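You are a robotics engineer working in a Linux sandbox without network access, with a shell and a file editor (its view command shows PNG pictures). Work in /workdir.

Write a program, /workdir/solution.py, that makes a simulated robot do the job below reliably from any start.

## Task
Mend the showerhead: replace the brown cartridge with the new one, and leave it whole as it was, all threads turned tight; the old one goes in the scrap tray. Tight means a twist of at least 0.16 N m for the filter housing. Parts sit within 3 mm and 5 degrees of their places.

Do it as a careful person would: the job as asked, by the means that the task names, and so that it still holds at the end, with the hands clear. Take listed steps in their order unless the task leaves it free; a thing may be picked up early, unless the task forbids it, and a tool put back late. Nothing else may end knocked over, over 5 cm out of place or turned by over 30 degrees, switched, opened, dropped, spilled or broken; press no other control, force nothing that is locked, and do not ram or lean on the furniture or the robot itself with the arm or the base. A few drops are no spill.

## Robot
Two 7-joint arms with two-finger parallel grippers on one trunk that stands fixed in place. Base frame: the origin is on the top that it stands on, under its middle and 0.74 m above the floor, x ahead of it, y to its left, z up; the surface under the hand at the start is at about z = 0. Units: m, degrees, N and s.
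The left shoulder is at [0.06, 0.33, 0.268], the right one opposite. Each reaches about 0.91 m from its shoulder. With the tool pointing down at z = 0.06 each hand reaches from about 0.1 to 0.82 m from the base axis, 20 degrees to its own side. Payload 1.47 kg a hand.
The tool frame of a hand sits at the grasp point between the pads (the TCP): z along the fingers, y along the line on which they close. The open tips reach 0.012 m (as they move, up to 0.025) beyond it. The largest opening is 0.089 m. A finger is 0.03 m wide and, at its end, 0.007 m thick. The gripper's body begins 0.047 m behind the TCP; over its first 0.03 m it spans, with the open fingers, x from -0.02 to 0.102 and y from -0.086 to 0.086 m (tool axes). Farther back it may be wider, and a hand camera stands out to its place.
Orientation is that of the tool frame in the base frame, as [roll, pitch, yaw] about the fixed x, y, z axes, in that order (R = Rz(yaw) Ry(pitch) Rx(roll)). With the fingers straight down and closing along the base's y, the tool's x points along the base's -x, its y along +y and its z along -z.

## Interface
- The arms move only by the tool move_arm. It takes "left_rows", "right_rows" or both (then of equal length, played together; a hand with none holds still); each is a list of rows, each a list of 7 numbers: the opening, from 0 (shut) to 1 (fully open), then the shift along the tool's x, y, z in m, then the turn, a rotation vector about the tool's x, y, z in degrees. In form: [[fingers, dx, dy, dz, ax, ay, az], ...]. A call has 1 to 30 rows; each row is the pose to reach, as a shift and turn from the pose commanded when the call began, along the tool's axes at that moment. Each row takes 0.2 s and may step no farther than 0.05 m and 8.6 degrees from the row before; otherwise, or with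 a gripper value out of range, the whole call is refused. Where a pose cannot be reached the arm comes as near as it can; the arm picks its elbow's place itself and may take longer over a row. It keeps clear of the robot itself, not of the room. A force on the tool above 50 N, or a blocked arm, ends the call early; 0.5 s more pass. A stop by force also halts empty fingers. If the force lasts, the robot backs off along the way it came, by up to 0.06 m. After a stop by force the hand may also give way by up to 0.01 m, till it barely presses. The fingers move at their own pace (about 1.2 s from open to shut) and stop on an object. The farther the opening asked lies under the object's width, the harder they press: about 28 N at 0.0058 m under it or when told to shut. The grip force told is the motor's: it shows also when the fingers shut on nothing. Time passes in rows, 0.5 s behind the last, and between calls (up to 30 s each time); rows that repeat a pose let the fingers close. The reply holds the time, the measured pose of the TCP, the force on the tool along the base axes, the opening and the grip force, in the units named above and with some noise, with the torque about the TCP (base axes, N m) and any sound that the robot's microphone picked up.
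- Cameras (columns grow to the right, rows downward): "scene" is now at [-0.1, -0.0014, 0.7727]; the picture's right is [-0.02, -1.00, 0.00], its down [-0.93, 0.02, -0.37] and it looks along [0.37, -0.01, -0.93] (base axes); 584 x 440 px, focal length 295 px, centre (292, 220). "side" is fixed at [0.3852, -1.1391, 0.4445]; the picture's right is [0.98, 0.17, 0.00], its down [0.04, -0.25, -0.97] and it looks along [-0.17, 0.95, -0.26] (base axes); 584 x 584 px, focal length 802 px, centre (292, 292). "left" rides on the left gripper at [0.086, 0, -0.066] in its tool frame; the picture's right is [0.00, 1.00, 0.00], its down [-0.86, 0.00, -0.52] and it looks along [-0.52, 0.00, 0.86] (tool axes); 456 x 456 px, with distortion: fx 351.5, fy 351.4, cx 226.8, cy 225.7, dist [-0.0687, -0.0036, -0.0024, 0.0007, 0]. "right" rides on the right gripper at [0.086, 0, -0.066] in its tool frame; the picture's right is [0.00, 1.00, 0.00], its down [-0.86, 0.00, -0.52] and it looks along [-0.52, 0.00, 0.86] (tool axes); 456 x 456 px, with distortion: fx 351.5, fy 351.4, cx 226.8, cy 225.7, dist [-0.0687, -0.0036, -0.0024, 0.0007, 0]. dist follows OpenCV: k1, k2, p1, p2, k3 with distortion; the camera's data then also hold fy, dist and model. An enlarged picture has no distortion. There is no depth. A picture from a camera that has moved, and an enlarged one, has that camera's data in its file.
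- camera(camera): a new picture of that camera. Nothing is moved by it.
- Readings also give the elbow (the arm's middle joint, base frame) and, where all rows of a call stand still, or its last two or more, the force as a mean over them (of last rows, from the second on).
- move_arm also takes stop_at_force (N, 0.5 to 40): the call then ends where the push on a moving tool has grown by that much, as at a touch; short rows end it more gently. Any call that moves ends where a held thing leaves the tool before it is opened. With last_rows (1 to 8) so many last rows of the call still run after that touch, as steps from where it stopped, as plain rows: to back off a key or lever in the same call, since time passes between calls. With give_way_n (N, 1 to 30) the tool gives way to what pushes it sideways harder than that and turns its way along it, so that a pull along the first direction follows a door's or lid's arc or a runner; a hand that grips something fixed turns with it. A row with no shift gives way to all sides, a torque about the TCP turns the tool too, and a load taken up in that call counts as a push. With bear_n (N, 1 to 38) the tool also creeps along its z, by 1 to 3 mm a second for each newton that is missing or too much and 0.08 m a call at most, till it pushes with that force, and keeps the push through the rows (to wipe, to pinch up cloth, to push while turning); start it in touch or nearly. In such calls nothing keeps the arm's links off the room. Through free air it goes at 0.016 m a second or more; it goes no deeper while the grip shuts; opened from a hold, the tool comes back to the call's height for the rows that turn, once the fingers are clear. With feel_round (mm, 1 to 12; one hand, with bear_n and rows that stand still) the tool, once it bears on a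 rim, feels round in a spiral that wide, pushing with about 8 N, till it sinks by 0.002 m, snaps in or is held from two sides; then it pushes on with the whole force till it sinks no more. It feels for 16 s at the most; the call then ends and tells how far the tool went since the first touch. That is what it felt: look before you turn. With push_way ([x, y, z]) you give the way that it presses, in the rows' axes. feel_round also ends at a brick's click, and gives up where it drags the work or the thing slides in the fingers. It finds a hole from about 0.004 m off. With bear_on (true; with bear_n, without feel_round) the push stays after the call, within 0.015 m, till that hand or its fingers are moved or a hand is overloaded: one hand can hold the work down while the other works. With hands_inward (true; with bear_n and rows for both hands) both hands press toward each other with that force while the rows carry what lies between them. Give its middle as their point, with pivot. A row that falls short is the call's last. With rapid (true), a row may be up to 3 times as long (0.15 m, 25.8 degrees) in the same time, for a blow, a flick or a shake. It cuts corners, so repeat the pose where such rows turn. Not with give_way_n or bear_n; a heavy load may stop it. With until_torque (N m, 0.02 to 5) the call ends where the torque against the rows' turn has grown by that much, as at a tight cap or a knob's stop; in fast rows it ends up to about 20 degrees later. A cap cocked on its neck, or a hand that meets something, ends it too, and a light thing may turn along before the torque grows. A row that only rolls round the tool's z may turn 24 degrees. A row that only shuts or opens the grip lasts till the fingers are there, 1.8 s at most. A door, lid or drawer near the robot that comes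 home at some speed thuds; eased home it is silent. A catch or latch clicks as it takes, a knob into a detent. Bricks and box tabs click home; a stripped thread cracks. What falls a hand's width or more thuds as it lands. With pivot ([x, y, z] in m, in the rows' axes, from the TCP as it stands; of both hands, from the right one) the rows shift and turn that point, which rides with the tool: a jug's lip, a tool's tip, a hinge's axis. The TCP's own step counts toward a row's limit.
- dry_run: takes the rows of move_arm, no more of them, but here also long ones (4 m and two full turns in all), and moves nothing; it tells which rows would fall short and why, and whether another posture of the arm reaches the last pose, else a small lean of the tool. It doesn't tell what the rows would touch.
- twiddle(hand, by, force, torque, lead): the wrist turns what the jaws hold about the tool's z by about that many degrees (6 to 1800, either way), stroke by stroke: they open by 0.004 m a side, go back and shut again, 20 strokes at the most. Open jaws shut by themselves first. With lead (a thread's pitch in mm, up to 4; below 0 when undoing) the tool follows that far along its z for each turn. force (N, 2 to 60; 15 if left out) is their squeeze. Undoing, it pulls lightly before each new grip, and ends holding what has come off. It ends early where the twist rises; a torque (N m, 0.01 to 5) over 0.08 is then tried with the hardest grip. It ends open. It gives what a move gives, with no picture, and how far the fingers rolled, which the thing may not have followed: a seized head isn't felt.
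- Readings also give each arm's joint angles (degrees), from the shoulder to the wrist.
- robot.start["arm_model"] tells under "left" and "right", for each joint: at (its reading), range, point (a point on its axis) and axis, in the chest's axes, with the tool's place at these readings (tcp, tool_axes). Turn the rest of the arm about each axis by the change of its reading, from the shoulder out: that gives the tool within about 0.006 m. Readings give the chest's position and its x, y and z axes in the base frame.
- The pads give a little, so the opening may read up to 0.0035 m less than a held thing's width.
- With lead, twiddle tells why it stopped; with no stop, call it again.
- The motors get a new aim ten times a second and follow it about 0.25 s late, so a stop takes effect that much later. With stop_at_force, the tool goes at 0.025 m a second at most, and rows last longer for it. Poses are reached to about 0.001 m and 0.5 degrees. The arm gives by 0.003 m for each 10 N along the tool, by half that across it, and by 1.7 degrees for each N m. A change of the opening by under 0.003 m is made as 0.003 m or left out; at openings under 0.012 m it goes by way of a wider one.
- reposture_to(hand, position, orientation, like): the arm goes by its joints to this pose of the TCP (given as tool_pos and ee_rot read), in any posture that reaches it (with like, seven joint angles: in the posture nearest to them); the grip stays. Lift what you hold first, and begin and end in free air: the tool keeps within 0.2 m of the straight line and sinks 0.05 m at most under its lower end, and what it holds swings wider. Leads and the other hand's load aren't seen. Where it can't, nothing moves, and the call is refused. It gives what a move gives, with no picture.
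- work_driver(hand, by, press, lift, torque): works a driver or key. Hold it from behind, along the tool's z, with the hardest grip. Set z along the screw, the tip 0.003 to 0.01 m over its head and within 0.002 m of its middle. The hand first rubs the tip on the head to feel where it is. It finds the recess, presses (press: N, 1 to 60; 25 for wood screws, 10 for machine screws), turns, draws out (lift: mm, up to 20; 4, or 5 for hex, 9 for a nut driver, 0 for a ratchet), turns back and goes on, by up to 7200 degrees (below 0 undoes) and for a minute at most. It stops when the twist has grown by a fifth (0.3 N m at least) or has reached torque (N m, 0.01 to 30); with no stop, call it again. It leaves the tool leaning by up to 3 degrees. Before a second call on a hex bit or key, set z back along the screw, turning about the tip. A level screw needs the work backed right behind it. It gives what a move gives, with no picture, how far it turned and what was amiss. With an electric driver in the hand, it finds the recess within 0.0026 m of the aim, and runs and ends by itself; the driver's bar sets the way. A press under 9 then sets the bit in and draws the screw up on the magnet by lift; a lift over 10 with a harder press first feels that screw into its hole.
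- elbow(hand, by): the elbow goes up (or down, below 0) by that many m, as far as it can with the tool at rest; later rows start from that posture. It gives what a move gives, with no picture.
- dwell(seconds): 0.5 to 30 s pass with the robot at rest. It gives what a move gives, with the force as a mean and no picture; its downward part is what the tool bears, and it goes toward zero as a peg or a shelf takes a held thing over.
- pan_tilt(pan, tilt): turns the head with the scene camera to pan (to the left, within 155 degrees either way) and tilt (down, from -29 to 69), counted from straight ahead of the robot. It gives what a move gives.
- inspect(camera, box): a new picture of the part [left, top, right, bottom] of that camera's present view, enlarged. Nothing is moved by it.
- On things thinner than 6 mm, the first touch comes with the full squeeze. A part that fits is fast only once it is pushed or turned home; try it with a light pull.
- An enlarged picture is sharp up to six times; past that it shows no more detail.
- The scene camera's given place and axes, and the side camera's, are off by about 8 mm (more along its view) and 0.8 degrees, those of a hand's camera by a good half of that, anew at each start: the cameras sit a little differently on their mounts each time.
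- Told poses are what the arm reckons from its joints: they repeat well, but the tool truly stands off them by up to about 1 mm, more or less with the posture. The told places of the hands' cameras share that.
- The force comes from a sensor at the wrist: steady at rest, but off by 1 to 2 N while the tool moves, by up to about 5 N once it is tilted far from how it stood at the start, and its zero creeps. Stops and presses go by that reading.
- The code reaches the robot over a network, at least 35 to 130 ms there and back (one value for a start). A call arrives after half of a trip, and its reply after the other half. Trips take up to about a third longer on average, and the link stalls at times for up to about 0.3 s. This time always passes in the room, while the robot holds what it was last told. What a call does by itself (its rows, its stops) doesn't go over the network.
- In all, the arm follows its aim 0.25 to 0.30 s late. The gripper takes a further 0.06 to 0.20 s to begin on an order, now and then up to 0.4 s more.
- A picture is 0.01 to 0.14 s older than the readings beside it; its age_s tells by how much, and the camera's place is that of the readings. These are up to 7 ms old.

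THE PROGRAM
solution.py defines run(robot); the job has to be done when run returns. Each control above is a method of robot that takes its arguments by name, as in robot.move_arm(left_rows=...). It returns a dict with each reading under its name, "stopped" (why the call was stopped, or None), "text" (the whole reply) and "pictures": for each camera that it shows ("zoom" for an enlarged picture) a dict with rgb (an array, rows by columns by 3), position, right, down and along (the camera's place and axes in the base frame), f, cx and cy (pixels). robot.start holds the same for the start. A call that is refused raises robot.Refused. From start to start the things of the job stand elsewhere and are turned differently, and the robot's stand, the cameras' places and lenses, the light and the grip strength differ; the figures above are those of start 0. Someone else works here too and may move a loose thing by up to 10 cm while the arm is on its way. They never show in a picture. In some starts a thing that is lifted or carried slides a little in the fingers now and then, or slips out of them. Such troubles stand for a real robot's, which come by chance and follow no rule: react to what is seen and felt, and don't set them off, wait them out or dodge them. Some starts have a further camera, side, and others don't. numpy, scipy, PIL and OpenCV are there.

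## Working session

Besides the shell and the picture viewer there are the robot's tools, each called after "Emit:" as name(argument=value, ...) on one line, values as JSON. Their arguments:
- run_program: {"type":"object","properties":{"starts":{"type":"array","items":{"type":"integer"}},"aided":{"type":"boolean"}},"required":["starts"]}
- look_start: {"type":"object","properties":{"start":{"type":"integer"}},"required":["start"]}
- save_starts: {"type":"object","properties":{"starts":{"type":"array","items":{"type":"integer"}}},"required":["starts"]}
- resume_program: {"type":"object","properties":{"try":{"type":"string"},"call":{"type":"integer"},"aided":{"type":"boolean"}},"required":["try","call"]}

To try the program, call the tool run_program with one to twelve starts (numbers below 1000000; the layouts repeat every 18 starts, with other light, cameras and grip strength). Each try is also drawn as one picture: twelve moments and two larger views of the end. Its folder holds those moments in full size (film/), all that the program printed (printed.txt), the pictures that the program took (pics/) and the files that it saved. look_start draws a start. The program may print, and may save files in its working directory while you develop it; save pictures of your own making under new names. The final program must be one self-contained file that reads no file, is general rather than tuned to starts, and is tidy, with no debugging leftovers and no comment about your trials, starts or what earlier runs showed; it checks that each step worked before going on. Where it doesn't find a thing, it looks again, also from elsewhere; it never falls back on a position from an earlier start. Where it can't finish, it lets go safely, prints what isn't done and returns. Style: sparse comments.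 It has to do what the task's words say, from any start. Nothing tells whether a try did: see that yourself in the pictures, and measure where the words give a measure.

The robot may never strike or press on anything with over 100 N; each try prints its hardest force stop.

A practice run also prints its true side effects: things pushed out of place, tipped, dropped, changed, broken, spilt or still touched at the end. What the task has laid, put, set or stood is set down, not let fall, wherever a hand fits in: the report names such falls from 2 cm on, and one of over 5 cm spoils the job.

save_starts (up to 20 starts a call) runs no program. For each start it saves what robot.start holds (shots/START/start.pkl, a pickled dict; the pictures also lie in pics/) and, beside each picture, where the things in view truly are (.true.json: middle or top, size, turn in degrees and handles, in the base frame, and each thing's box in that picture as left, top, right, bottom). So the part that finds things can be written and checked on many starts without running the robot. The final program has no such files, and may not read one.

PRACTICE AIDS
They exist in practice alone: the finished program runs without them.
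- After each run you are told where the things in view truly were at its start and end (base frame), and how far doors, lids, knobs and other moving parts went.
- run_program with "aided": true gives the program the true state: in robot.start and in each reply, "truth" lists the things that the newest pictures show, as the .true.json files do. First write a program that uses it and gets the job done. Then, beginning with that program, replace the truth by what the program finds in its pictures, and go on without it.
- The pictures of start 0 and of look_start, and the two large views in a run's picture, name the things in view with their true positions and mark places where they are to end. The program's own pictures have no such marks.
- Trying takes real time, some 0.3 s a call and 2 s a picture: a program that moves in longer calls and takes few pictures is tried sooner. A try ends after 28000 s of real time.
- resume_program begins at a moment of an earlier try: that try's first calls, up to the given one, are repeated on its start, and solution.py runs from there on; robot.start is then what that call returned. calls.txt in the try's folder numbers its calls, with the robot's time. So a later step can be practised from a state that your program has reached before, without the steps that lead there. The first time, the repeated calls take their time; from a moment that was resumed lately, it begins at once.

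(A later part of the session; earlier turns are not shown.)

```bash
cd /workdir && cat src/c_parts.py && cat src/d_plan.py
```

```text
# ---------------------------------------------------------------- the parts

PALE, GREEN, BROWN, RED = [(-2, 0, 1)], [(0, 1.5, 0)], [(-0.6, 0.8, 0)], [(-0.3, -0.8, 0)]
COLLAR = 0.079  # the TCP's height at which the fingertips reach the top of the spray head


@dataclass(eq=False)
class Part:
    """An upright round part."""

    name: str
    tiers: list             # its steps as (radius, top)
    paint: list             # weights on a pixel's tint that make it stand out from the table
    outline: tuple = ()     # the radius that shows, and its height on the near and on the far side
    hold: float = 0.0       # the TCP's height over its foot
    width: float = 0.0
    squeeze: float = 0.0    # the opening to ask for
    seat: float = 0.0       # its foot's height when it is put on the showerhead
    leeway: float = 0.003   # landing that much higher, it is on a rim
    push: float = 3.0
    fell: object = None     # where it slipped out of the fingers, till it is taken upright again
    lie: object = None      # the heading of its top end while it lies on its side

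    def __post_init__(self):
        self.radius, self.height = self.tiers[0][0], self.tiers[-1][1]
        self.stand(None)

    def stand(self, where):
        """Note that the part is on another part, at a place on the table, or nowhere that is known."""
        self.base, self.spot = (where, None) if isinstance(where, Part) else (None, where)
        self.foot = self.foot_on(where)

    def foot_on(self, where):
        return self.seat if isinstance(where, Head) else where.seat if isinstance(where, Tray) else 0.0

    @property
    def place(self):
        return self.base.place if self.base else self.spot

    def balls(self, place, foot):
        heights = np.arange(0.012, self.height + 0.005, 0.02)
        radii = np.array([[next((r for r, top in self.tiers if top > z), self.tiers[-1][0])] for z in heights])
        return sized(at_height(place[..., None, :], np.asarray(foot)[..., None] + heights), radii)

    def painted(self, view):
        return (view.tint @ np.float32(self.paint).T).max(-1)

    def contrast(self, view, places, width, count):
        """For each place: the step in paint across the outline at points round it, the paint outside, what shows."""
        out = heading(np.arange(count) * 360 / count)
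        away = unit(places - view.place[:2]) @ out.T
        z = self.foot + np.where(away < 0, *self.outline[1:])
        inner, outer = (at_height(places[..., None, :] + out * (self.outline[0] + d), z) for d in (-width, width))
        paint = self.painted(view)
        within, without = view.sample(paint, inner), view.sample(paint, outer)
        return within - without, without, view.shows(inner) & view.shows(outer), away

    def match(self, view, places):
        """How well the part would fit at each place, from 0 to 1, and the share of it that would show."""
        step, without, shown, _ = self.contrast(view, places, 0.005, 24)
        fits = np.clip(step * 3, 0, 1) * np.clip(1.6 - 3 * without, 0, 1) * shown
        return fits.sum(-1) / np.maximum(shown.sum(-1), 10), shown.mean(-1)

    def measure(self, view, place):
        """The exact place near a rough one."""
        pixel = length(at_height(place, self.foot + self.outline[2]) - view.place) / view.lens[0, 0]
        for reach, step, width in ((0.007, 0.001, 2.5 * pixel), (0.0018, 0.0002, pixel)):
            places = patch(place, reach, step)
            edge, _, shown, _ = self.contrast(view, places, width, 72)
            score = (np.sqrt(np.clip(edge, 0, 0.6)) * shown.all((0, 1))).sum(-1)
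            place = places[np.unravel_index(score.argmax(), score.shape)]
        return place


@dataclass(eq=False)
class Cartridge(Part):
    """A filter cartridge with a band near its top. It may be carried any way up, and stood up after a fall."""

    blues: tuple = ()       # the range of blueness of its body and of its band

    LIES = [None, *range(0, 360, 10)]
    FACE = patch([0, 0], 0.016, 0.008)[length(patch([0, 0], 2, 1)) < 2.5]
    SIDE = at_height(0.021 * heading(np.arange(0, 360, 30))[:, None], np.arange(-0.021, 0.024, 0.006)).reshape(-1, 3)
    SKIN = np.concatenate([SIDE, at_height(FACE, 0.024), at_height(FACE, -0.024)])
    NORMALS = unit(SKIN * np.where(abs(SKIN[:, 2:]) < 0.023, [1, 1, 0], [0, 0, 1]))
    BANDED = abs(SKIN[:, 2] - 0.013) < 0.006

    def likeness(self, view, places, lie):
        """For body and band: the area that shows in its colour less that which shows the table, and all that shows."""
        turn = np.eye(3) if lie is None else spin(2, lie) @ spin(1, 90)
        points = at_height(places, 0.024 if lie is None else self.radius)[:, None] + self.SKIN @ turn.T
        rays, zones = view.place - points, np.column_stack([~self.BANDED, self.BANDED])
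        area = np.maximum((rays * (self.NORMALS @ turn.T)).sum(-1), 0) / length(rays) ** 3 * view.shows(points)
        (least, most), (blue, green, _) = (zones @ self.blues).T, np.moveaxis(view.sample(view.tint, points), -1, 0)
        right = (blue > least) & (blue < most) & (abs(green) < 0.25)
        return (area * (right - view.sample(view.table, points))) @ zones, area @ zones

    def match(self, view, places):
        fit, shown = super().match(view, places)
        if self.fell is not None:
            step, without, around, _ = self.contrast(view, places, 0.02, 12)
            likely = (step.mean(-1) > 0.05) & ((np.where(without < 0.2, 1, -2) * around).sum(-1) > 3)
            for lie in self.LIES[1::3] if likely.any() else ():
                right, area = self.likeness(view, places[likely], lie)
                fit[likely] = np.maximum(fit[likely], np.clip([1.2, 2] * right / (area + 1), 0, 1).prod(-1))
        return fit, shown

    def measure(self, view, place):
        if self.fell is not None:
            places = patch(place, 0.012, 0.001).reshape(-1, 2)
            fits = np.array([self.likeness(view, places, lie)[0].sum(-1) for lie in self.LIES])
            self.lie = self.LIES[fits.max(1).argmax()]
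            if self.lie is not None:
                return places[fits.max(0).argmax()]
        return super().measure(view, place)


class Head(Part):
    """The spray head, told by the rim of its disc; what stands on it hides the far side."""

    def contrast(self, view, places, width, count):
        step, without, shown, away = super().contrast(view, places, width, count)
        return step, without, shown & (away < 0.7), away


class Vitamin(Part):
    """The vitamin cartridge with the strainer on it, told from the other cartridges by the strainer's green hub."""

    def hub(self, view, places):
        return np.clip(8 * view.sample(view.tint[..., 1], at_height(places, self.foot + self.height)), 0, 1)

    def match(self, view, places):
        fit, shown = super().match(view, places)
        return fit * self.hub(view, places), shown


class Tray(Part):
    SIZE = np.array([0.075, 0.055])

    def redness(self, view, places):
        points = at_height(places, 0.018)
        return np.clip(view.sample(self.painted(view), points) * 3 - 1.2, 0, 1), view.shows(points)

    def match(self, view, places):
        spread = patch([0, 0], 0.075, 0.015)
        red, shown = self.redness(view, places[..., None, :] + spread[length(spread) < 0.08])
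        return 1.15 * (red * shown).sum(-1) / np.maximum(shown.sum(-1), 45), shown.mean(-1)

    def measure(self, view, place):
        """The middle of the rectangle that takes in the most red and the least else."""
        places, spread = patch(place, 0.15, 0.003), patch([0, 0], 0.096, 0.003)
        red, shown = self.redness(view, places)
        shapes = [(abs(spread @ turn[:2, :2]) < self.SIZE).all(-1) for turn in spin(2, np.arange(0, 180, 5))]
        fit = np.max([cv2.filter2D((2 * red - 1) * shown, -1, np.float32(shape)) for shape in shapes], 0)
        fit[length(places - place) > 0.06] = 0
        return places[fit >= 0.995 * fit.max()].mean(0)


class Grasp:
    """How a part sits in a hand: the TCP's height over its foot, the hand's tilt and how far it is drawn back."""

    def __init__(self, part, hold, tilt=0.0, back=0.0, slant=0.0):
        self.part, self.hold, self.tilt, self.back, self.slant = part, hold, tilt, back, slant
        self.width = part.width

    def righted(self):
        """The same grasp on a lying cartridge, with the hand turned to stand it up if it can turn nearly that far."""
        side = 1 if self.back > 0 else -1
        tilt, back = self.tilt - 90 * side, side * (self.part.radius - self.hold)
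        return Grasp(self.part, 0.036, np.clip(tilt, -65, 35), back) if tilt < 50 else self

    def pose(self, place, foot, yaw):
        return pose_at(place, foot + self.hold, yaw, self.tilt, self.back)

    def raised(self, pose, z):
        """The pose at the height z on the line by which the hand comes and goes."""
        return pose_at(pose[..., :2], z, pose[..., 3], self.tilt, self.slant * (z - pose[..., 2:3]))

    def place(self, pose):
        return pose[..., :2] - self.back * heading(pose[..., 3])

    def balls(self, pose):
        return self.part.balls(self.place(pose), pose[..., 2] - self.hold)


def place_of(where):
    return where.place if isinstance(where, Part) else where


# ---------------------------------------------------------------- planning

HOVER = 0.19
SWIVEL = 57.0
YAWS = np.arange(0, 360, 12.0)
FORK_TILT, PULL_TILT = 45.0, 15.0
FORK_PATH = ((0.09, 0.16), (0.05, 0.078), (0.014, 0.0425))


def spacing(balls, others):
    """Like gap_to, where each posture has its own others."""
    return (length(balls[..., None, :3] - others[..., None, :, :3]) - others[..., None, :, 3]).min(-1) - balls[..., 3]


def bent_back(q):
    """Whether the wrist is bent the awkward way, which is hard to get into and out of."""
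    return q[..., 5] < 0


class Ways:
    """Straight moves of one arm, traced from many postures at once. Those that meet something drop out."""

    def __init__(self, planner, arm, q, pose, ease):
        self.planner, self.arm = planner, arm
        self.trail, self.stops, self.ease = q[:, None], pose[:, None], ease
        self.held = self.where = self.onward = self.span = None

    def __len__(self):
        return len(self.ease)

    def __getitem__(self, index):
        ways = copy.copy(self)
        ways.trail, ways.stops, ways.ease = self.trail[index], self.stops[index], self.ease[index]
        return ways

    @property
    def pose(self):
        return self.stops[:, -1]

    @property
    def yaw(self):
        return self.stops[:, -1, 3]

    @property
    def begun(self):
        return length(self.arm.balls(self.arm.q) - self.arm.balls(self.trail[0, 0])).max() < 0.04

    @property
    def cost(self):
        moves = 1.5 * length(self.trail[:, 0] - self.arm.q) + length(np.diff(self.trail, axis=1)).sum(1)
        return moves / 500 - 60 * np.minimum(self.ease, 0.03) + 0.5 * bent_back(self.trail[:, 0])

    def best(self, count=1):
        """The cheapest ways, leaving out those that are much alike."""
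        order = np.argsort(self.cost)
        kinds = np.column_stack([self.trail[order, 0] // 30, self.stops[order, 0, 3] // 6])
        return self[order[np.sort(np.unique(kinds, axis=0, return_index=True)[1])[:count]]]

    def to(self, goal, at=(), held=None):
        """Trace on to the goal poses; the parts at the given places are meant to be met."""
        if not len(self):
            return self
        ways = self[np.arange(len(self))]
        q, steps = ways.trail[:, -1].copy(), []
        for pose in between(ways.pose, goal, 0.025, 12):
            live = np.flatnonzero(ways.ease > 0)
            if len(live):
                moved = self.arm.follow(q[live], pose[live])
                ease = self.planner.ease(self.arm, moved, at, held.balls(pose[live]) if held else None)
                error = length(self.arm.tool(moved)[0] - pose[live, :3])
                smooth = (abs(moved - q[live]).max(-1) < 22) & (error < 0.001)
                q[live], ways.ease[live] = moved, np.where(smooth, np.minimum(ways.ease[live], ease), -1)
            steps.append(q.copy())
        ways.trail = np.concatenate([ways.trail, np.stack(steps, 1)], 1)
        ways.stops = np.concatenate([ways.stops, goal[:, None]], 1)
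        return ways[ways.ease > 0]

    def level(self, z, at=(), held=None):
        return self.to(self.pose * [1, 1, 0, 1, 1] + [0, 0, z, 0, 0], at, held)


class Tree:
    """Postures, each joined to an earlier one by a clear line."""

    def __init__(self, roots):
        self.nodes, self.parents = roots, np.full(len(roots), -1)

    def nearest(self, postures):
        return length(postures[:, None] - self.nodes).argmin(1)

    def add(self, parents, postures):
        new = length(postures - self.nodes[parents]) > 1e-6
        self.nodes = np.concatenate([self.nodes, postures[new]])
        self.parents = np.concatenate([self.parents, parents[new]])
        return postures[new]

    def branch(self, posture):
        """The postures from this one back to its root."""
        index, postures = self.nearest(posture[None])[0], []
        while index >= 0:
            postures.append(self.nodes[index])
            index = self.parents[index]
        return postures


def cheapest(options):
    return min((ways.best() for ways in options if ways), key=lambda way: way.cost[0], default=None)


class Planner:
    """Finds postures and ways that keep clear of the robot, the room and the parts."""

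    def __init__(self, arms, room, parts):
        self.arms, self.room, self.parts = arms, room, parts
        self.random = np.random.default_rng(0)
        self.shunned, self.reserved, self.pinned, self.places, self.comfort = [], [], [], None, {}
        self.stock = {arm: self.airy_postures(arm) for arm in arms}
        self.passed = {arm: [] for arm in arms}

    def other(self, arm):
        return self.arms[arm is self.arms[0]]

    def airy_postures(self, arm):
        bounds = [-180, 0.2, 0.22, 0, -35], [180, 0.6, 0.42, 360, 25]
        way, reach, z, yaw, tilt = self.random.uniform(*bounds, (4000, 5)).T
        poses = np.column_stack([arm.shoulder[:2] + heading(way) * reach[:, None], z, yaw, tilt])
        q = arm.postures(poses, 24)[0]
        q = self.random.permutation(q[(arm.slack(q) > 18) & (arm.swivel(q) < SWIVEL - 10)])[:12000]
        return q[piecewise(lambda some: self.margins(arm, some).min(-1), q) > 0.01][:2500]

    def attainable(self, arm, q):
        """Whether the shoulder can turn to each posture, and the arm need not go all the way round to it."""
        turns = np.arange(-175, 176, 5)
        gaps = self.room.gaps(arm.balls(np.outer(turns, np.eye(7)[0]))[:, :1]).min(-1)
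        stops = np.cumsum(gaps < min(0, np.interp(arm.q[0], turns, gaps)) - 0.003)
        free = abs(np.interp(q[:, 0], turns, stops) - np.interp(arm.q[0], turns, stops)) < 1
        return free & (q[:, 0] + q[:, 2] > -250)

    def perches(self, arm, anywhere=False):
< truncated lines 331-424 >
... 0.015
        ends = np.unique(self.starts(ways.arm, held.pose(goal, foot, YAWS[::2]), [goal]).yaw)
        across = (goal - source)[::-1] * [-1, 1]
        found = None
        for rise, bend in itertools.product((0, 0.05, 0.1), (0, 0.3, -0.3, 0.6, -0.6)) if len(ends) else ():
            if not bend:
                raised = held.raised(ways.pose, clear + rise + held.hold)
                lifted = ways.to(raised, [source], held if held.slant else None).best(60)
            index, end = np.nonzero(abs(wrap(ends - lifted.yaw[:, None])) < 150)
            trial = lifted[index]
            over = held.pose(goal, clear + rise, trial.yaw + wrap(ends[end] - trial.yaw))
            trial = trial.to((trial.pose + over) / 2 + [*bend * across, 0, 0, 0], [source, goal], held)
            if trial:
                over = held.pose(goal, clear + rise, 2 * trial.yaw - trial.stops[:, -2, 3])
                trial = trial.to(over, [source, goal], held)
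            found = cheapest([found, trial.best(30).level(foot + held.hold, [goal], held).level(HOVER, [goal])])
            if found and found.ease[0] > 0.7 * min(ways.ease.max(), 0.012):
                break
        if found:
            found.held, found.where = held, where
        return found

    def swing(self, ways, held, where):
        """From the grasp on: lift the part, and bring it down from any posture over its goal."""
        source, goal = held.place(ways.pose[0]), place_of(where)
        low = ways.pose[0, 2] < HOVER - 0.01
        up = (ways.to(held.raised(ways.pose, HOVER), [source], held) if low else ways).best()
        down = self.starts(ways.arm, held.pose(goal, HOVER - held.hold, YAWS), [goal])
        down = down.level(held.part.foot_on(where) + held.hold, [goal], held).level(HOVER, [goal]).best()
        if not (up and down):
            return None
        up.held, up.where, up.onward, up.ease = held, where, down, np.minimum(up.ease, down.ease)
        return up

    def grasps(self, part):
        """Ways down to the part as (grasp, ways): upright, and with a lean where it stands on the table."""
        options = []
        for tilt, slant in ((0, 0), (15, 0.27), (30, 0.5), (10, 0), (20, 0.15), (-15, -0.1)):
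            if tilt and (part.base or tilt != 15 and any(ways.ease.max(initial=0) > 0.006 for _, ways in options)):
                break
            hold = max(part.hold, COLLAR - part.foot) if part.base else part.hold
            held = Grasp(part, hold + 0.0001 * abs(tilt), tilt, slant=slant)
            above = held.raised(held.pose(part.place, part.foot, YAWS + tilt / 2), HOVER)
            options += [(held, self.descend(self.starts(arm, above), held)) for arm in self.arms]
        return options

    def pickup(self, part):
        """A way down to a lying cartridge: one that lets the hand stand it up, or else one to move it clear."""
        leaning = [(30, 0, 0.012), (15, 0, 0.012), (-55, 180, -0.012), (-43, 180, -0.012)]
        others = [(0, 0, -0.012), (0, 90, 0), (0, 270, 0), (0, 180, -0.012)]
        for options in (leaning, [(0, 0, 0.012)], others):
            found = []
            for (tilt, turn, back), arm in itertools.product(options, self.arms):
                held = Grasp(part, 0.031, tilt, back, slant=tilt / 70)
                held.width = part.height if turn % 180 else part.width
                above = held.raised(held.pose(part.place, 0, part.lie + turn + np.arange(-18, 19, 6)), HOVER)
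                found.append(self.descend(self.starts(arm, above), held))
                found[-1].held = held
            if any(found):
                return cheapest(found)
        return None

    @staticmethod
    def descend(ways, held):
        return ways.to(held.pose(held.part.place, held.part.foot, ways.yaw), [held.part.place])

    def direct(self, grasps, where):
        """The plainest way to take a part there in one go that is not much tighter than another."""
        best = None
        for lean, plan in itertools.product((False, True), (self.carry, self.swing)):
            worth = best.ease[0] + 0.003 if best else 0
            if worth >= 0.011 or lean and isinstance(where, Head):
                continue
            way = cheapest(plan(ways, held, where) for held, ways in grasps
                           if ways.ease.max(initial=0) > worth and lean == bool(held.tilt)
                           and (plan == self.carry or isinstance(held.part, Cartridge)))
            if way and way.ease[0] > worth:
                best = way
        return best

    def transfer(self, part, grasps, where):
        """A way to take the part where it belongs or to a stop on the way there. None asks for any free place."""
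        grasps = [(held, ways) for held, ways in grasps if ways]
        if not grasps:
            return None
        source = grasps[0][0].place(grasps[0][1].pose[0])
        goal, best, teams = source, None, [[ways.arm for _, ways in grasps]]
        if where is not None:
            goal, best = place_of(where), self.direct(grasps, where)
            above = pose_at(goal, HOVER, YAWS)
            teams.append([arm for arm in self.arms if self.starts(arm, above, [goal])] or self.arms)
        worth = best.ease[0] + 0.008 if best else 0
        enough = min(0.012, max(ways.ease.max() for _, ways in grasps) - 0.001)
        spots = self.spots(part, lambda places: length(places - source) + length(places - goal), *teams)
        for tried, spot in enumerate(itertools.islice(spots, 30)):
            if best and (worth > enough or tried > 5):
                break
            way = self.direct(grasps, spot) if length(spot - source) > 0.03 else None
            if way and way.ease[0] > worth:
                onward = way
                if where is not None:
                    before = part.base or part.spot
                    part.stand(spot)
                    onward = self.direct(self.grasps(part), where)
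                    part.stand(before)
                if onward and onward.ease[0] > worth:
                    best, worth = way, min(way.ease[0], onward.ease[0])
        return best

    @staticmethod
    def stroke(options, place):
        """Down round the housing, the longest turn to the left that is easy, and up again."""
        options, found = [ways.to(pose_at(place, 0.084, ways.yaw), [place]) for ways in options], None
        for span in (150, 120, 90, 60, 40):
            way = cheapest(ways.to(ways.pose + [0, 0, 0, span, 0], [place]).level(HOVER, [place]) for ways in options)
            if way and (not found or way.ease[0] > found.ease[0] + 0.003):
                found, way.span = way, span
            if found and found.ease[0] > 0.01:
                break
        return found

    def turning(self, place):
        return self.stroke([self.starts(arm, pose_at(place, HOVER, YAWS), [place]) for arm in self.arms], place)

    def fork(self, ways, place):
        """Down at a slant, so that the fingers lie on the disc on both sides of the collar."""
        for back, z in FORK_PATH[1:]:
            ways = ways.to(pose_at(place, z, ways.yaw, FORK_TILT, back), [place])
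        return ways

    @staticmethod
    def pair(forks, pulls):
        """The best of the ways to hold down and to pull that face each other and leave the arms apart."""
        i, j = np.nonzero(abs(wrap(forks.yaw[:, None] - pulls.yaw - 180)) < 15)
        order = np.argsort(forks.cost[i] + pulls.cost[j])[:500]
        forks, pulls = forks[i[order]], pulls[j[order]]
        hands = (forks.arm.link[:, None] == 6) & (pulls.arm.link == 6)
        for first, second in itertools.product((0, -1), repeat=2) if forks else ():
            a, b = forks.arm.balls(forks.trail[:, first])[:, :, None], pulls.arm.balls(pulls.trail[:, second])[:, None]
            gaps = np.where(hands, 1, length(a[..., :3] - b[..., :3]) - a[..., 3] - b[..., 3]).min((1, 2))
            forks.ease = np.minimum(forks.ease, gaps - 0.022)
        if forks and forks.ease.max() > 0:
            forks.ease = pulls.ease = np.minimum(forks.ease, pulls.ease)
            best = [np.argmin(np.where(forks.ease > 0, forks.cost + pulls.cost, np.inf))]
            return forks[best], pulls[best]
        return None

    def pincer(self, held):
        """Ways for one hand to hold the head down while the other pulls the cartridge."""
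        place, (back, z), pairs = held.part.place, FORK_PATH[0], []
        for holder, puller in itertools.permutations(self.arms):
            forks = self.fork(self.starts(holder, pose_at(place, z, YAWS, FORK_TILT, back), [place]), place)
            if forks:
                pulls = self.descend(self.starts(puller, held.pose(place, HOVER - held.hold, YAWS), [place]), held)
                pairs.append(pulls and self.pair(forks.best(150), pulls.best(150)))
        return min(filter(None, pairs), key=lambda pair: pair[0].cost[0] + pair[1].cost[0], default=None)

    def route(self, arm, goals, barred, attempts):
        """Postures by which the hand gets to one of the goals, in straight lines of the joints."""
        ends = np.array([arm.q, *goals])
        gaps = self.clearances(arm, ends)
        least = np.maximum(gaps.min(-1), 0) - 0.002

        def advance(a, b, berth):
            """The last clear posture on each line from a to b."""
            q = np.linspace(a, b, 2 + int(abs(b - a).max() / 3), axis=1)
            away = length(q[..., None, :] - ends)
            needed = np.minimum((least + 0.0002 * away).min(-1, keepdims=True), berth)
            for end in np.flatnonzero(gaps.min(-1) < 0):
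                # A piece that is too near something at an end may stay that near for a short way.
                grace = (gaps[end] < 0) * np.clip(2 - away[..., end, None] / 40, 0, 1)
                needed = needed + grace * (gaps[end] - 0.002 - needed)
            clear = (self.clearances(arm, q) >= needed).all(-1) & (arm.slack(q) >= min(arm.slack(ends).min(), 12))
            clear &= arm.tool(q)[0][..., 2] < 0.6
            for posture in barred:
                clear &= length(q - posture) > 7
            return q[np.arange(len(q)), np.cumprod(clear[:, 1:], 1).sum(1)]

        trees = Tree(ends[:1]), Tree(ends[1:])
        for attempt in range(attempts):
            berth = np.interp(attempt, (16, 90), (0.015, 0.002))
            growing, other = trees[::1 if attempt % 2 else -1]
            for posture in self.passed[arm][::-1] if attempt in (30, 100) else ():
                parents = trees[0].nearest(posture[None])
                trees[0].add(parents, advance(trees[0].nodes[parents], posture[None], berth))
            tips = growing.nodes
            if attempt:
                strewn = self.random.choice(tips, 20) + self.random.normal(0, 25, (20, 7))
                aims = np.concatenate([self.random.choice(self.stock[arm], 12), strewn])
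                parents = growing.nearest(aims)
                steps = aims - tips[parents]
                steps *= 30 / np.maximum(abs(steps).max(1, keepdims=True), 30)
                tips = growing.add(parents, advance(tips[parents], tips[parents] + steps, berth))
            if len(tips):
                tips = tips[np.argsort(length(tips - other.nodes[other.nearest(tips)]))[:3]]
                parents = other.nearest(tips)
                reached = advance(other.nodes[parents], tips, berth)
                other.add(parents, reached)
                for tip in tips[length(reached - tips) < 1e-6]:
                    way, rest = [arm.q], trees[0].branch(tip)[-2::-1] + trees[1].branch(tip)[1:]
                    while rest:
                        ahead = np.array(rest)
                        open_to = length(advance(way[-1] + 0 * ahead, ahead, berth) - ahead) < 1e-6
                        skip = max(np.flatnonzero(open_to), default=0)
                        way, rest = way + [rest[skip]], rest[skip + 1:]
                    return way
        return None

    def travel(self, arm, goals, attempts=150):
        """Go to one of the goals, round the postures that the robot refuses. Tells whether there was a route."""
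        barred = []
        while len(barred) < 10 and (way := self.route(arm, goals, barred, attempts)):
            stages = [q for a, b in zip(way, way[1:]) for q in np.linspace(a, b, 2 + int(abs(b - a).max() / 35))[1:]]
            try:
                for q in stages:
                    before = arm.q
                    if not arm.repose(q):
                        arm.repose(before)
                        raise Refusal
                    if length(arm.balls(q) - arm.balls(arm.q)).max() > 0.035:
                        raise Refusal
                    self.passed[arm] += [before, q]
                return True
            except Refusal:
                barred += [q, (q + before) / 2]
        return False

    def make_way(self, arm, postures, berth=0.05):
        """Take the other arm out of the space that this one needs in the postures. Tells whether it is out."""
        other = self.other(arm)
        needed = arm.balls(postures[np.linspace(0, len(postures) - 1, 10).astype(int)]).reshape(-1, 4)
        if gap_to(other.body, needed).min() > berth:
            return True
        searches = (False, berth + 0.05, 12, 100), (False, berth, 40, 150), (True, 0.025, 200, 400)
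        for anywhere, least, count, attempts in searches:
            if gap_to(other.body, needed).min() > least:
                return True
            goals = self.perches(other, anywhere)
            goals = goals[piecewise(lambda some: gap_to(other.balls(some), needed).min(-1), goals, 60) > least]
            if len(goals) and self.travel(other, goals[:count], attempts):
                return True
        return False

    def carriage(self, arm, where):
        """A clear way for the held part: toward where it belongs, or else past the other arm to a free place."""
        part, grasps = arm.held.part, [(arm.held, self.here(arm))]
        way = self.transfer(part, grasps, where)
        if not (way and self.make_way(arm, way.trail[0])):
            self.pinned = [self.other(arm).body]
            way = self.transfer(part, grasps, None)
            self.pinned = []
        return way

    def begin(self, way, together=False):
        """Bring a hand to the start of a way; together leaves the other hand where it is, if that can be."""
        arm, other, start = way.arm, self.other(way.arm), way.trail[0, 0]
        clear = together or self.make_way(arm, way.trail[0])
        if not clear:
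            clear = self.make_way(other, other.q[None], 0.15) and self.make_way(arm, way.trail[0])
        if clear and length(start - arm.q) > 12 and not self.travel(arm, [start]):
            self.make_way(arm, np.concatenate([np.linspace(arm.q, start, len(way.trail[0])), way.trail[0]]), 0.1)
            clear = self.travel(arm, [start], 700)
        if not clear:
            self.shunned.append(start)
            raise Trouble(f"the {arm.side} arm found no route")
        arm.reach(way.stops[0, 0])
```

View /workdir/runs/049_start208/film.png

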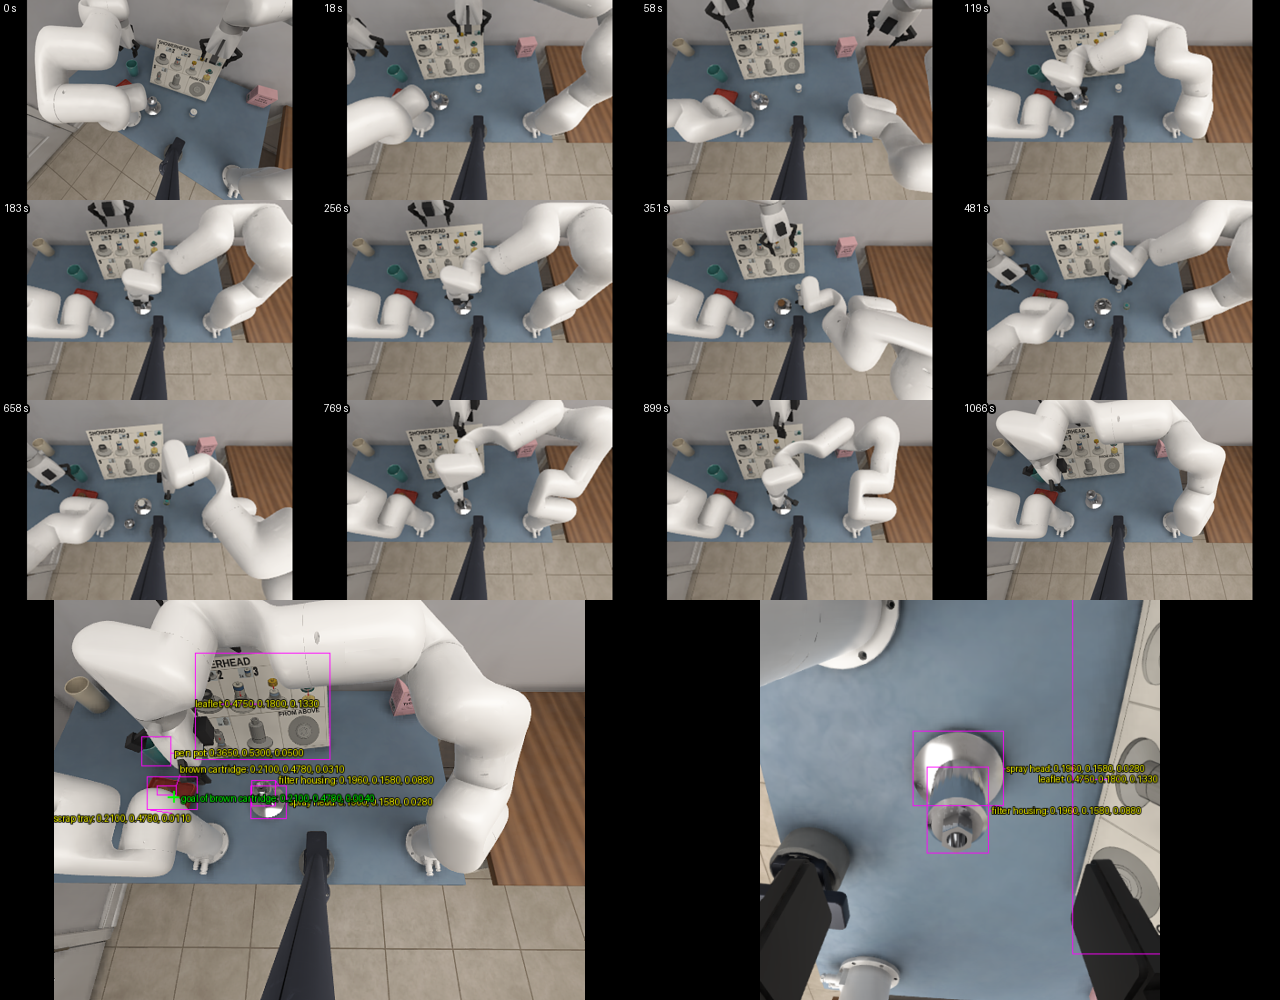

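```bash
cd /workdir && ls runs/049_start208/pics | tail -24; cat dev/looks.py; grep -n camera runs/049_start208/calls.txt | tail -14; sed -n 1,381p src/a_kin.py
```

```text
580_right.json
580_right.png
591_right.json
591_right.png
596_right.json
596_right.png
699_right.json
699_right.png
702_right.json
702_right.png
718_right.json
718_right.png
725_right.json
725_right.png
728_right.json
728_right.png
753_right.json
753_right.png
758_right.json
758_right.png
760_right.json
760_right.png
787_right.json
787_right.png
import pickle,sys,cv2,numpy as np
def show(items,cols=4,size=400):
    ims=[]
    for run,n in items:
        for l in pickle.load(open(f'/workdir/runs/{run}/looks.pkl','rb')):
            if l['n']==n:
                im=cv2.cvtColor(l['rgb'],cv2.COLOR_RGB2BGR).copy(); name,K,pl,ax=l['cam']
                h=np.unpackbits(l['hidden'])[:im.shape[0]*im.shape[1]].reshape(im.shape[:2])
                cs,_=cv2.findContours(h,cv2.RETR_LIST,cv2.CHAIN_APPROX_NONE); cv2.drawContours(im,cs,-1,(255,255,0),1)
                if l['place'] is not None:
                    p=K@ax@(np.array([*l['place'],l['foot']])-pl); cv2.drawMarker(im,(int(p[0]/p[2]),int(p[1]/p[2])),(0,255,0) if l['found'] else (0,0,255))
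                im=cv2.resize(im,(size,size)); cv2.putText(im,f"{run[4:]} #{n} {l['name']}",(4,14),0,0.5,(0,255,255),1); ims.append(im); break
    while len(ims)%cols: ims.append(0*ims[0])
    cv2.imwrite('/workdir/tmp/v.png',np.vstack([np.hstack(ims[i:i+cols]) for i in range(0,len(ims),cols)]))
if __name__=='__main__':
    items=[]
    for a in sys.argv[1:]:
        r,ns=a.split(':'); items+=[(r,int(n)) for n in ns.split(',')]
    show(items,min(4,len(items)))
515:515 724.9 s camera
519:519 730.2 s camera
535:535 750.1 s camera
546:546 766.0 s camera
550:550 769.5 s camera
650:650 916.2 s camera
653:653 919.0 s camera
669:669 941.9 s camera
675:675 977.1 s camera
678:678 979.9 s camera
703:703 1020.3 s camera
707:707 1027.0 s camera
709:709 1029.0 s camera
736:736 1058.2 s camera
"""Replace the showerhead's brown cartridge with the new one and put the old one in the scrap tray."""
import copy
import itertools
import math
from contextlib import suppress
from dataclasses import dataclass

import cv2
import numpy as np
from scipy import ndimage
from scipy.optimize import least_squares
from scipy.spatial.transform import Rotation


class Trouble(Exception):
    """A step did not go as planned."""


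class Refusal(Trouble):
    """The robot would not make a move."""


class Stuck(Trouble):
    """A part did not come off."""


class Missed(Trouble):
    """The fingers did not close on the part."""


class Lost(Trouble):
    """A part shows nowhere."""


# ---------------------------------------------------------------- geometry
# A pose is [x, y, z, yaw, tilt]: the TCP, the heading of the hand camera's side and the wrist's lean that way.

def spin(axis, deg):
    a = np.radians(np.asarray(deg, float))
    i, j = (axis + 1) % 3, (axis + 2) % 3
    R = np.zeros(a.shape + (3, 3))
    R[..., axis, axis] = 1
    R[..., i, i] = R[..., j, j] = np.cos(a)
    R[..., j, i] = np.sin(a)
    R[..., i, j] = -R[..., j, i]
    return R


def apply(R, v):
    return (R @ np.asarray(v, float)[..., None])[..., 0]


def flip(R):
    return np.swapaxes(R, -1, -2)


def length(v):
    return np.sqrt((np.asarray(v) ** 2).sum(-1))


def unit(v):
    return v / np.maximum(length(v), 1e-9)[..., None]


def wrap(deg):
    return (deg + 180) % 360 - 180


def heading(deg):
    return np.stack([np.cos(np.radians(deg)), np.sin(np.radians(deg))], -1)


def at_height(xy, z):
    xy = np.asarray(xy, float)
    shape = np.broadcast_shapes(xy.shape[:-1], np.shape(z))
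    return np.concatenate([np.broadcast_to(xy, shape + (2,)), np.broadcast_to(z, shape)[..., None]], -1)


def patch(centre, reach, step):
    steps = np.arange(-round(reach / step), round(reach / step) + 1) * step
    return np.stack(np.meshgrid(steps, steps, indexing="ij"), -1) + centre


def pose_at(place, z, yaw, tilt=0.0, back=0.0):
    """The pose over a place, drawn back toward the camera's side."""
    x, y = np.moveaxis(place + back * heading(yaw), -1, 0)
    return np.stack(np.broadcast_arrays(x, y, z, yaw, tilt), -1)


def attitude(pose):
    return spin(2, pose[..., 3]) @ np.diag([1.0, -1, -1]) @ spin(1, -pose[..., 4])


def between(a, b, step, turn):
    """Evenly spaced poses after a, up to b."""
    d = np.asarray(b, float) - a
    count = max(1, math.ceil(max(length(d[..., :3]).max() / step, length(d[..., 3:]).max() / turn)))
    return [a + d * (i + 1) / count for i in range(count)]


def piecewise(function, items, size=400):
    return np.concatenate([function(some) for some in np.array_split(items, len(items) // size + 1)], -1)


def beads(*capsules):
    """Balls [x, y, z, radius] that fill capsules (end, end, radius)."""
    balls = []
    for a, b, r in capsules:
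        count = 1 + math.ceil(math.dist(a, b) / max(r, 0.025))
        balls += [[*p, r] for p in np.linspace(a, b, count)]
    return np.array(balls)


def sized(centres, radii):
    return np.concatenate([centres, np.broadcast_to(radii, centres.shape[:-1] + (1,))], -1)


def gap_to(balls, others):
    """The gap from each ball to the nearest of the others."""
    p, o = balls[..., :3].reshape(-1, 3).astype(np.float32), others[:, :3].astype(np.float32)
    squares = (p * p).sum(1)[:, None] + (o * o).sum(1) - 2 * p @ o.T
    gaps = (np.sqrt(np.maximum(squares, 0)) - others[:, 3].astype(np.float32)).min(1)
    return gaps.reshape(balls.shape[:-1]) - balls[..., 3]


# ---------------------------------------------------------------- the robot's build

OPENING, PALM, TIPS = 0.089, 0.047, 0.0245
GIVE = np.array([0.00015, 0.00015, 0.0003])
UPPER, FORE, WRIST = np.array([0.0525, 0, 0.293]), np.array([-0.0775, 0, 0.3425]), np.array([-0.076, 0, 0.2468])
TOOL = np.diag([-1.0, -1, 1])
CAMERA, CAMERA_AXES = np.array([0.086, 0, -0.066]), np.array([[0, 1, 0], [-0.86, 0, -0.52], [-0.52, 0, 0.86]])
LINKS = {
    1: beads(((0, .075, 0), (0, .075, .11), .05), ((0, .035, .12), (0, 0, .12), .048),
             ((0, 0, .17), (0, 0, .17), .048)),
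    2: beads(((0, 0, .22), (.026, 0, .256), .048), ((.0525, 0, .293), (.0525, -.08, .293), .047)),
    3: beads(((-.026, -.08, .032), (-.052, -.08, .065), .045), ((-.0775, -.08, .097), (-.0775, 0, .107), .045)),
    4: beads(((0, 0, -.19), (0, 0, -.105), .044), ((0, .013, -.07), (0, .04, 0), .04)),
    5: beads(((0, 0, 0), (-.038, 0, 0), .042), ((-.076, 0, -.015), (-.076, 0, .085), .04)),
}
HAND = beads(*[((0, s * .018, -.13), (0, s * .018, -.08), .034) for s in (1, -1)],
             *[((0, s * .067, -.06), (0, s * .052, -.041), .014) for s in (1, -1)],
             ((.091, 0, -.084), (.091, 0, -.084), .021), ((-.043, 0, -.09), (-.043, 0, -.112), .022),
             *[((0, s * .04, -.016), (0, s * .038, .008), .014) for s in (1, -1)])
FINGER_BALLS = 4
PEDESTALS = [((.06, y, .03), (.06, y, .28), .05) for y in (.33, -.33)]
MAST = [((0, 0, 0), (0, 0, .04), .048), ((-.07, 0, .1), (.045, 0, .1), .03), ((0, 0, .1), (-.16, 0, .72), .03)]
TRUNK = beads(*PEDESTALS, *MAST)
FEET = [((.06, .33), .065), ((.06, -.33), .065), ((0, 0), .06), ((.045, 0), .04)]
TRUNK_BERTH = beads(*[(a, b, r + .022) for a, b, r in PEDESTALS], *MAST, ((-.15, 0, .77), (-.12, 0, .77), .13))


class Chain:
    """Kinematics of one arm, for arrays of postures."""

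    def __init__(self, side, limits):
        self.side, self.limits = side, np.array(limits)
        self.sign = -1 if side == "left" else 1
        self.shoulder = np.array([0.06, -0.33 * self.sign, 0.268])
        self.shells = {k: b * [1, self.sign, 1, 1] for k, b in LINKS.items()} | {6: HAND * [-1, -1, 1, 1]}
        self.link = np.concatenate([[k] * len(b) for k, b in self.shells.items()])

    def frames(self, q):
        R, o, turns, origins = np.eye(3), self.shoulder + np.zeros(q.shape[:-1] + (3,)), [], []
        for i in range(7):
            o = o + R @ {3: UPPER, 4: FORE, 6: WRIST}.get(i, np.zeros(3))
            R = R @ (spin(1, q[..., i]) if i % 2 else spin(2, self.sign * q[..., i]))
            turns.append(R)
            origins.append(o)
        return turns, origins

    def tool(self, q):
        turns, origins = self.frames(q)
        return origins[6], turns[6] @ TOOL

    def balls(self, q):
        turns, origins = self.frames(q)
        centres = [origins[k][..., None, :] + b[:, :3] @ flip(turns[k]) for k, b in self.shells.items()]
        return sized(np.concatenate(centres, -2), np.concatenate([b[:, 3:] for b in self.shells.values()]))

    def slack(self, q):
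        return np.minimum(q - self.limits[:, 0], self.limits[:, 1] - q).min(-1)

    def swivel(self, q):
        """How far the elbow has swung from its highest place round the line from shoulder to wrist."""
        elbow, wrist = (point - self.shoulder for point in self.frames(q)[1][3:5])
        cosine = (unit(np.cross(wrist, elbow)) * unit(np.cross(wrist, [0, 0, 1]))).sum(-1)
        return np.degrees(np.arccos(np.clip(cosine, -1, 1)))

    def postures(self, poses, step=6):
        """The postures that reach the poses, each with the number of its pose."""
        q7 = np.arange(-156, 157, step, dtype=float)
        R6 = (attitude(poses) @ TOOL)[:, None] @ spin(2, -self.sign * q7)
        d = poses[:, None, :3] - R6 @ WRIST - self.shoulder
        lu, lf = length(UPPER), length(FORE)
        with np.errstate(invalid="ignore", divide="ignore"):
            q4 = np.arccos(((d * d).sum(-1) - lu ** 2 - lf ** 2) / (2 * lu * lf))
            q4 += math.atan2(UPPER[0], UPPER[2]) - math.atan2(FORE[0], FORE[2])
            bend = spin(1, np.degrees(q4))
            e1 = unit(UPPER + bend @ FORE)
            e2 = np.broadcast_to([0.0, 1, 0], e1.shape)
            e3, E1 = np.cross(e1, e2), unit(d)
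            k = (E1 * R6[..., 1]).sum(-1)
            n = unit(R6[..., 1] - k[..., None] * E1)
            swivel = np.arccos(-(bend[..., 2] * e1).sum(-1) * k / ((bend[..., 2] * e3).sum(-1) * np.sqrt(1 - k * k)))
        found = []
        for way in (1, -1):
            E3 = np.cos(swivel)[..., None] * n + way * np.sin(swivel)[..., None] * np.cross(E1, n)
            S = np.stack([E1, np.cross(E3, E1), E3], -1) @ np.stack([e1, e2, e3], -2)
            M = flip(S @ bend) @ R6
            for lean in (1, -1):
                found.append(np.degrees(np.stack([
                    self.sign * np.arctan2(lean * S[..., 1, 2], lean * S[..., 0, 2]),
                    lean * np.arccos(np.clip(S[..., 2, 2], -1, 1)),
                    self.sign * np.arctan2(lean * S[..., 2, 1], -lean * S[..., 2, 0]), q4,
                    self.sign * np.arctan2(-M[..., 0, 1], M[..., 1, 1]), np.arctan2(-M[..., 2, 0], M[..., 2, 2]),
                    np.radians(q7) + 0 * q4], -1)))
        q = np.concatenate(found, 1)
        usable = self.slack(q) > 10
        return q[usable], np.nonzero(usable)[0]

    def follow(self, q, pose):
        """The posture that a short straight move to the pose ends in."""
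        p, R = pose[..., :3], attitude(pose)
        for _ in range(2):
            turns, origins = self.frames(q)
            axes = np.stack([turns[i][..., 1] if i % 2 else self.sign * turns[i][..., 2] for i in range(7)], -2)
            J = flip(np.concatenate([np.cross(axes, origins[6][..., None, :] - np.stack(origins, -2)), axes], -1))
            error = np.concatenate([p - origins[6], 0.5 * np.cross(flip(turns[6] @ TOOL), flip(R)).sum(-2)], -1)
            pull = np.linalg.solve(J @ flip(J) + 1e-5 * np.eye(6), error[..., None])[..., 0]
            q = q + np.degrees(apply(flip(J), pull))
        return q


class Arm(Chain):
    """One arm of the robot, with the pose that it was last told."""

    def __init__(self, robot, readings, side):
        super().__init__(side, robot.start["arm_model"][side]["range"])
        self.robot, self.readings = robot, readings
        self.opening, self.pose, self.held = OPENING, np.zeros(5), None
        self.tare()

    def read(self, name):
        return np.array(self.readings[f"{self.side}_{name}"])

    @property
    def q(self):
        return self.read("joint angles")

    @property
    def place(self):
        return self.read("tool_pos")

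    @property
    def turn(self):
        return Rotation.from_euler("xyz", self.read("ee_rot"), degrees=True).as_matrix()

    @property
    def force(self):
        return self.read("force") - self.zero

    @property
    def twist(self):
        return self.read("ft_torque")[2] - self.rest

    @property
    def holds(self):
        return self.read("grip_force") > 2 and -0.0035 < self.read("finger_gap") - self.held.width < 0.01

    @property
    def body(self):
        return np.concatenate([self.balls(self.q), self.load(self.q)])

    def load(self, q):
        """The balls of what the hand holds, in the postures."""
        if not self.held:
            return np.zeros(q.shape[:-1] + (0, 4))
        pose = np.array([0, 0, 0, 0, self.held.tilt])
        balls, (place, turn) = self.held.balls(pose), self.tool(q)
        return sized(place[..., None, :] + balls[:, :3] @ attitude(pose) @ flip(turn), balls[:, 3:])

    def call(self, control, **arguments):
        try:
            reply = getattr(self.robot, control)(**arguments)
        except self.robot.Refused as refusal:
            raise Refusal(f"{control} was refused: {refusal}") from None
        self.readings.update(reply)
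        return reply

    def tare(self):
        """Take the present force and pose as those of a hand in free air."""
        self.zero, self.rest = self.read("force"), self.read("ft_torque")[2]
        self.sync()

    def sync(self):
        self.aim = self.turn
        yaw = math.degrees(math.atan2(self.aim[0, 1], -self.aim[1, 1]))
        tilt = math.degrees(math.atan2(-self.aim[2, 0], -self.aim[2, 2]))
        place = self.place - self.force * GIVE
        self.pose = np.array([*place, self.pose[3] + wrap(yaw - self.pose[3]), tilt])

    def go(self, goal, step=0.025, turn=8.0, **guard):
        """Move in a straight line. Tells whether the hand got there without a stop."""
        poses = between(self.pose, goal, step, turn)
        batch = int(160 / max(turn, 8))
        askew = self.aim @ attitude(self.pose).T
        if np.trace(askew) > 2.997:
            askew = np.eye(3)
        for i in range(0, len(poses), batch):
            rows = [[self.opening / OPENING, *(self.aim.T @ (p[:3] - self.pose[:3])).tolist(),
                     *Rotation.from_matrix(self.aim.T @ askew @ attitude(p)).as_rotvec(degrees=True).tolist()]
                    for p in poses[i:i + batch]]
            reply = self.call("move_arm", **{f"{self.side}_rows": rows}, **guard)
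            self.pose = poses[i:i + batch][-1]
            self.aim = askew @ attitude(self.pose)
            stopped = reply["stopped"] or "short" in reply["text"]
            if stopped:
                self.sync()
            self.check_load()
            if stopped:
                return False
        return True

    def check_load(self):
        if self.held and not self.holds:
            raise Trouble(f"the {self.held.part.name} slipped out of the fingers")

    def shift(self, x=0.0, y=0.0, z=0.0, yaw=0.0, **options):
        return self.go(self.pose + [x, y, z, yaw, 0], **options)

    def level(self, z, **options):
        return self.shift(z=z - self.pose[2], **options)

    def reach(self, goal, **options):
        """Move through free air, warily if downward, and take out what error is left. After a stop, go back."""
        start = self.pose
        if goal[2] < start[2] - 0.005:
            options["stop_at_force"] = 12
        goal = goal + [0, 0, 0, 360 * round((self.pose[3] - goal[3]) / 360), 0]
        for _ in range(3):
            if not self.go(goal, **options):
                self.go(start, step=0.015)
                raise Trouble(f"the {self.side} hand was stopped on its way")
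            self.tare()
            if length(self.place - goal[:3]) < 0.0005:
                return

    def bear(self, force, lowest):
        """Press down with a force, giving way sideways. Tells whether it was met above the lowest height."""
        for tried in range(20):
            missing = force - self.force[2]
            if abs(missing) < 0.8 + 0.08 * force + 0.1 * tried * (self.force[2] > 1):
                return True
            if missing > 0 and self.place[2] < lowest:
                break
            sink = np.clip(0.9 * GIVE[2] * missing, -0.003, 0.003)
            self.shift(*0.6 * GIVE[:2] * self.force[:2], -max(sink, 0.002) if self.force[2] < 1 else -sink)
        return False

    def land(self, z, force, depth=0.006):
        """Come down gently on something near the height z; gives the height at which it bears the force, or -1."""
        if self.level(min(z + 0.014, self.pose[2]), step=0.005, stop_at_force=5):
            self.level(z - depth + 0.002, step=0.0015, stop_at_force=3)
        return self.place[2] if self.bear(force, z - depth) else -1.0

    def grip(self, opening):
        """Drive the fingers to an opening; gives the gap that they come to."""
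        self.opening = opening
        self.call("move_arm", **{f"{self.side}_rows": [[opening / OPENING, 0, 0, 0, 0, 0, 0]] * 2})
        return float(self.read("finger_gap"))

    def repose(self, q):
        """Go to a posture by the joints. Tells whether the arm got there without a stop."""
        place, turn = self.tool(q)
        angles = Rotation.from_matrix(turn).as_euler("xyz", degrees=True)
        reply = self.call("reposture_to", hand=self.side, position=place.tolist(), orientation=angles.tolist(),
                          like=q.tolist())
        self.tare()
        self.check_load()
        return not reply["stopped"]
```

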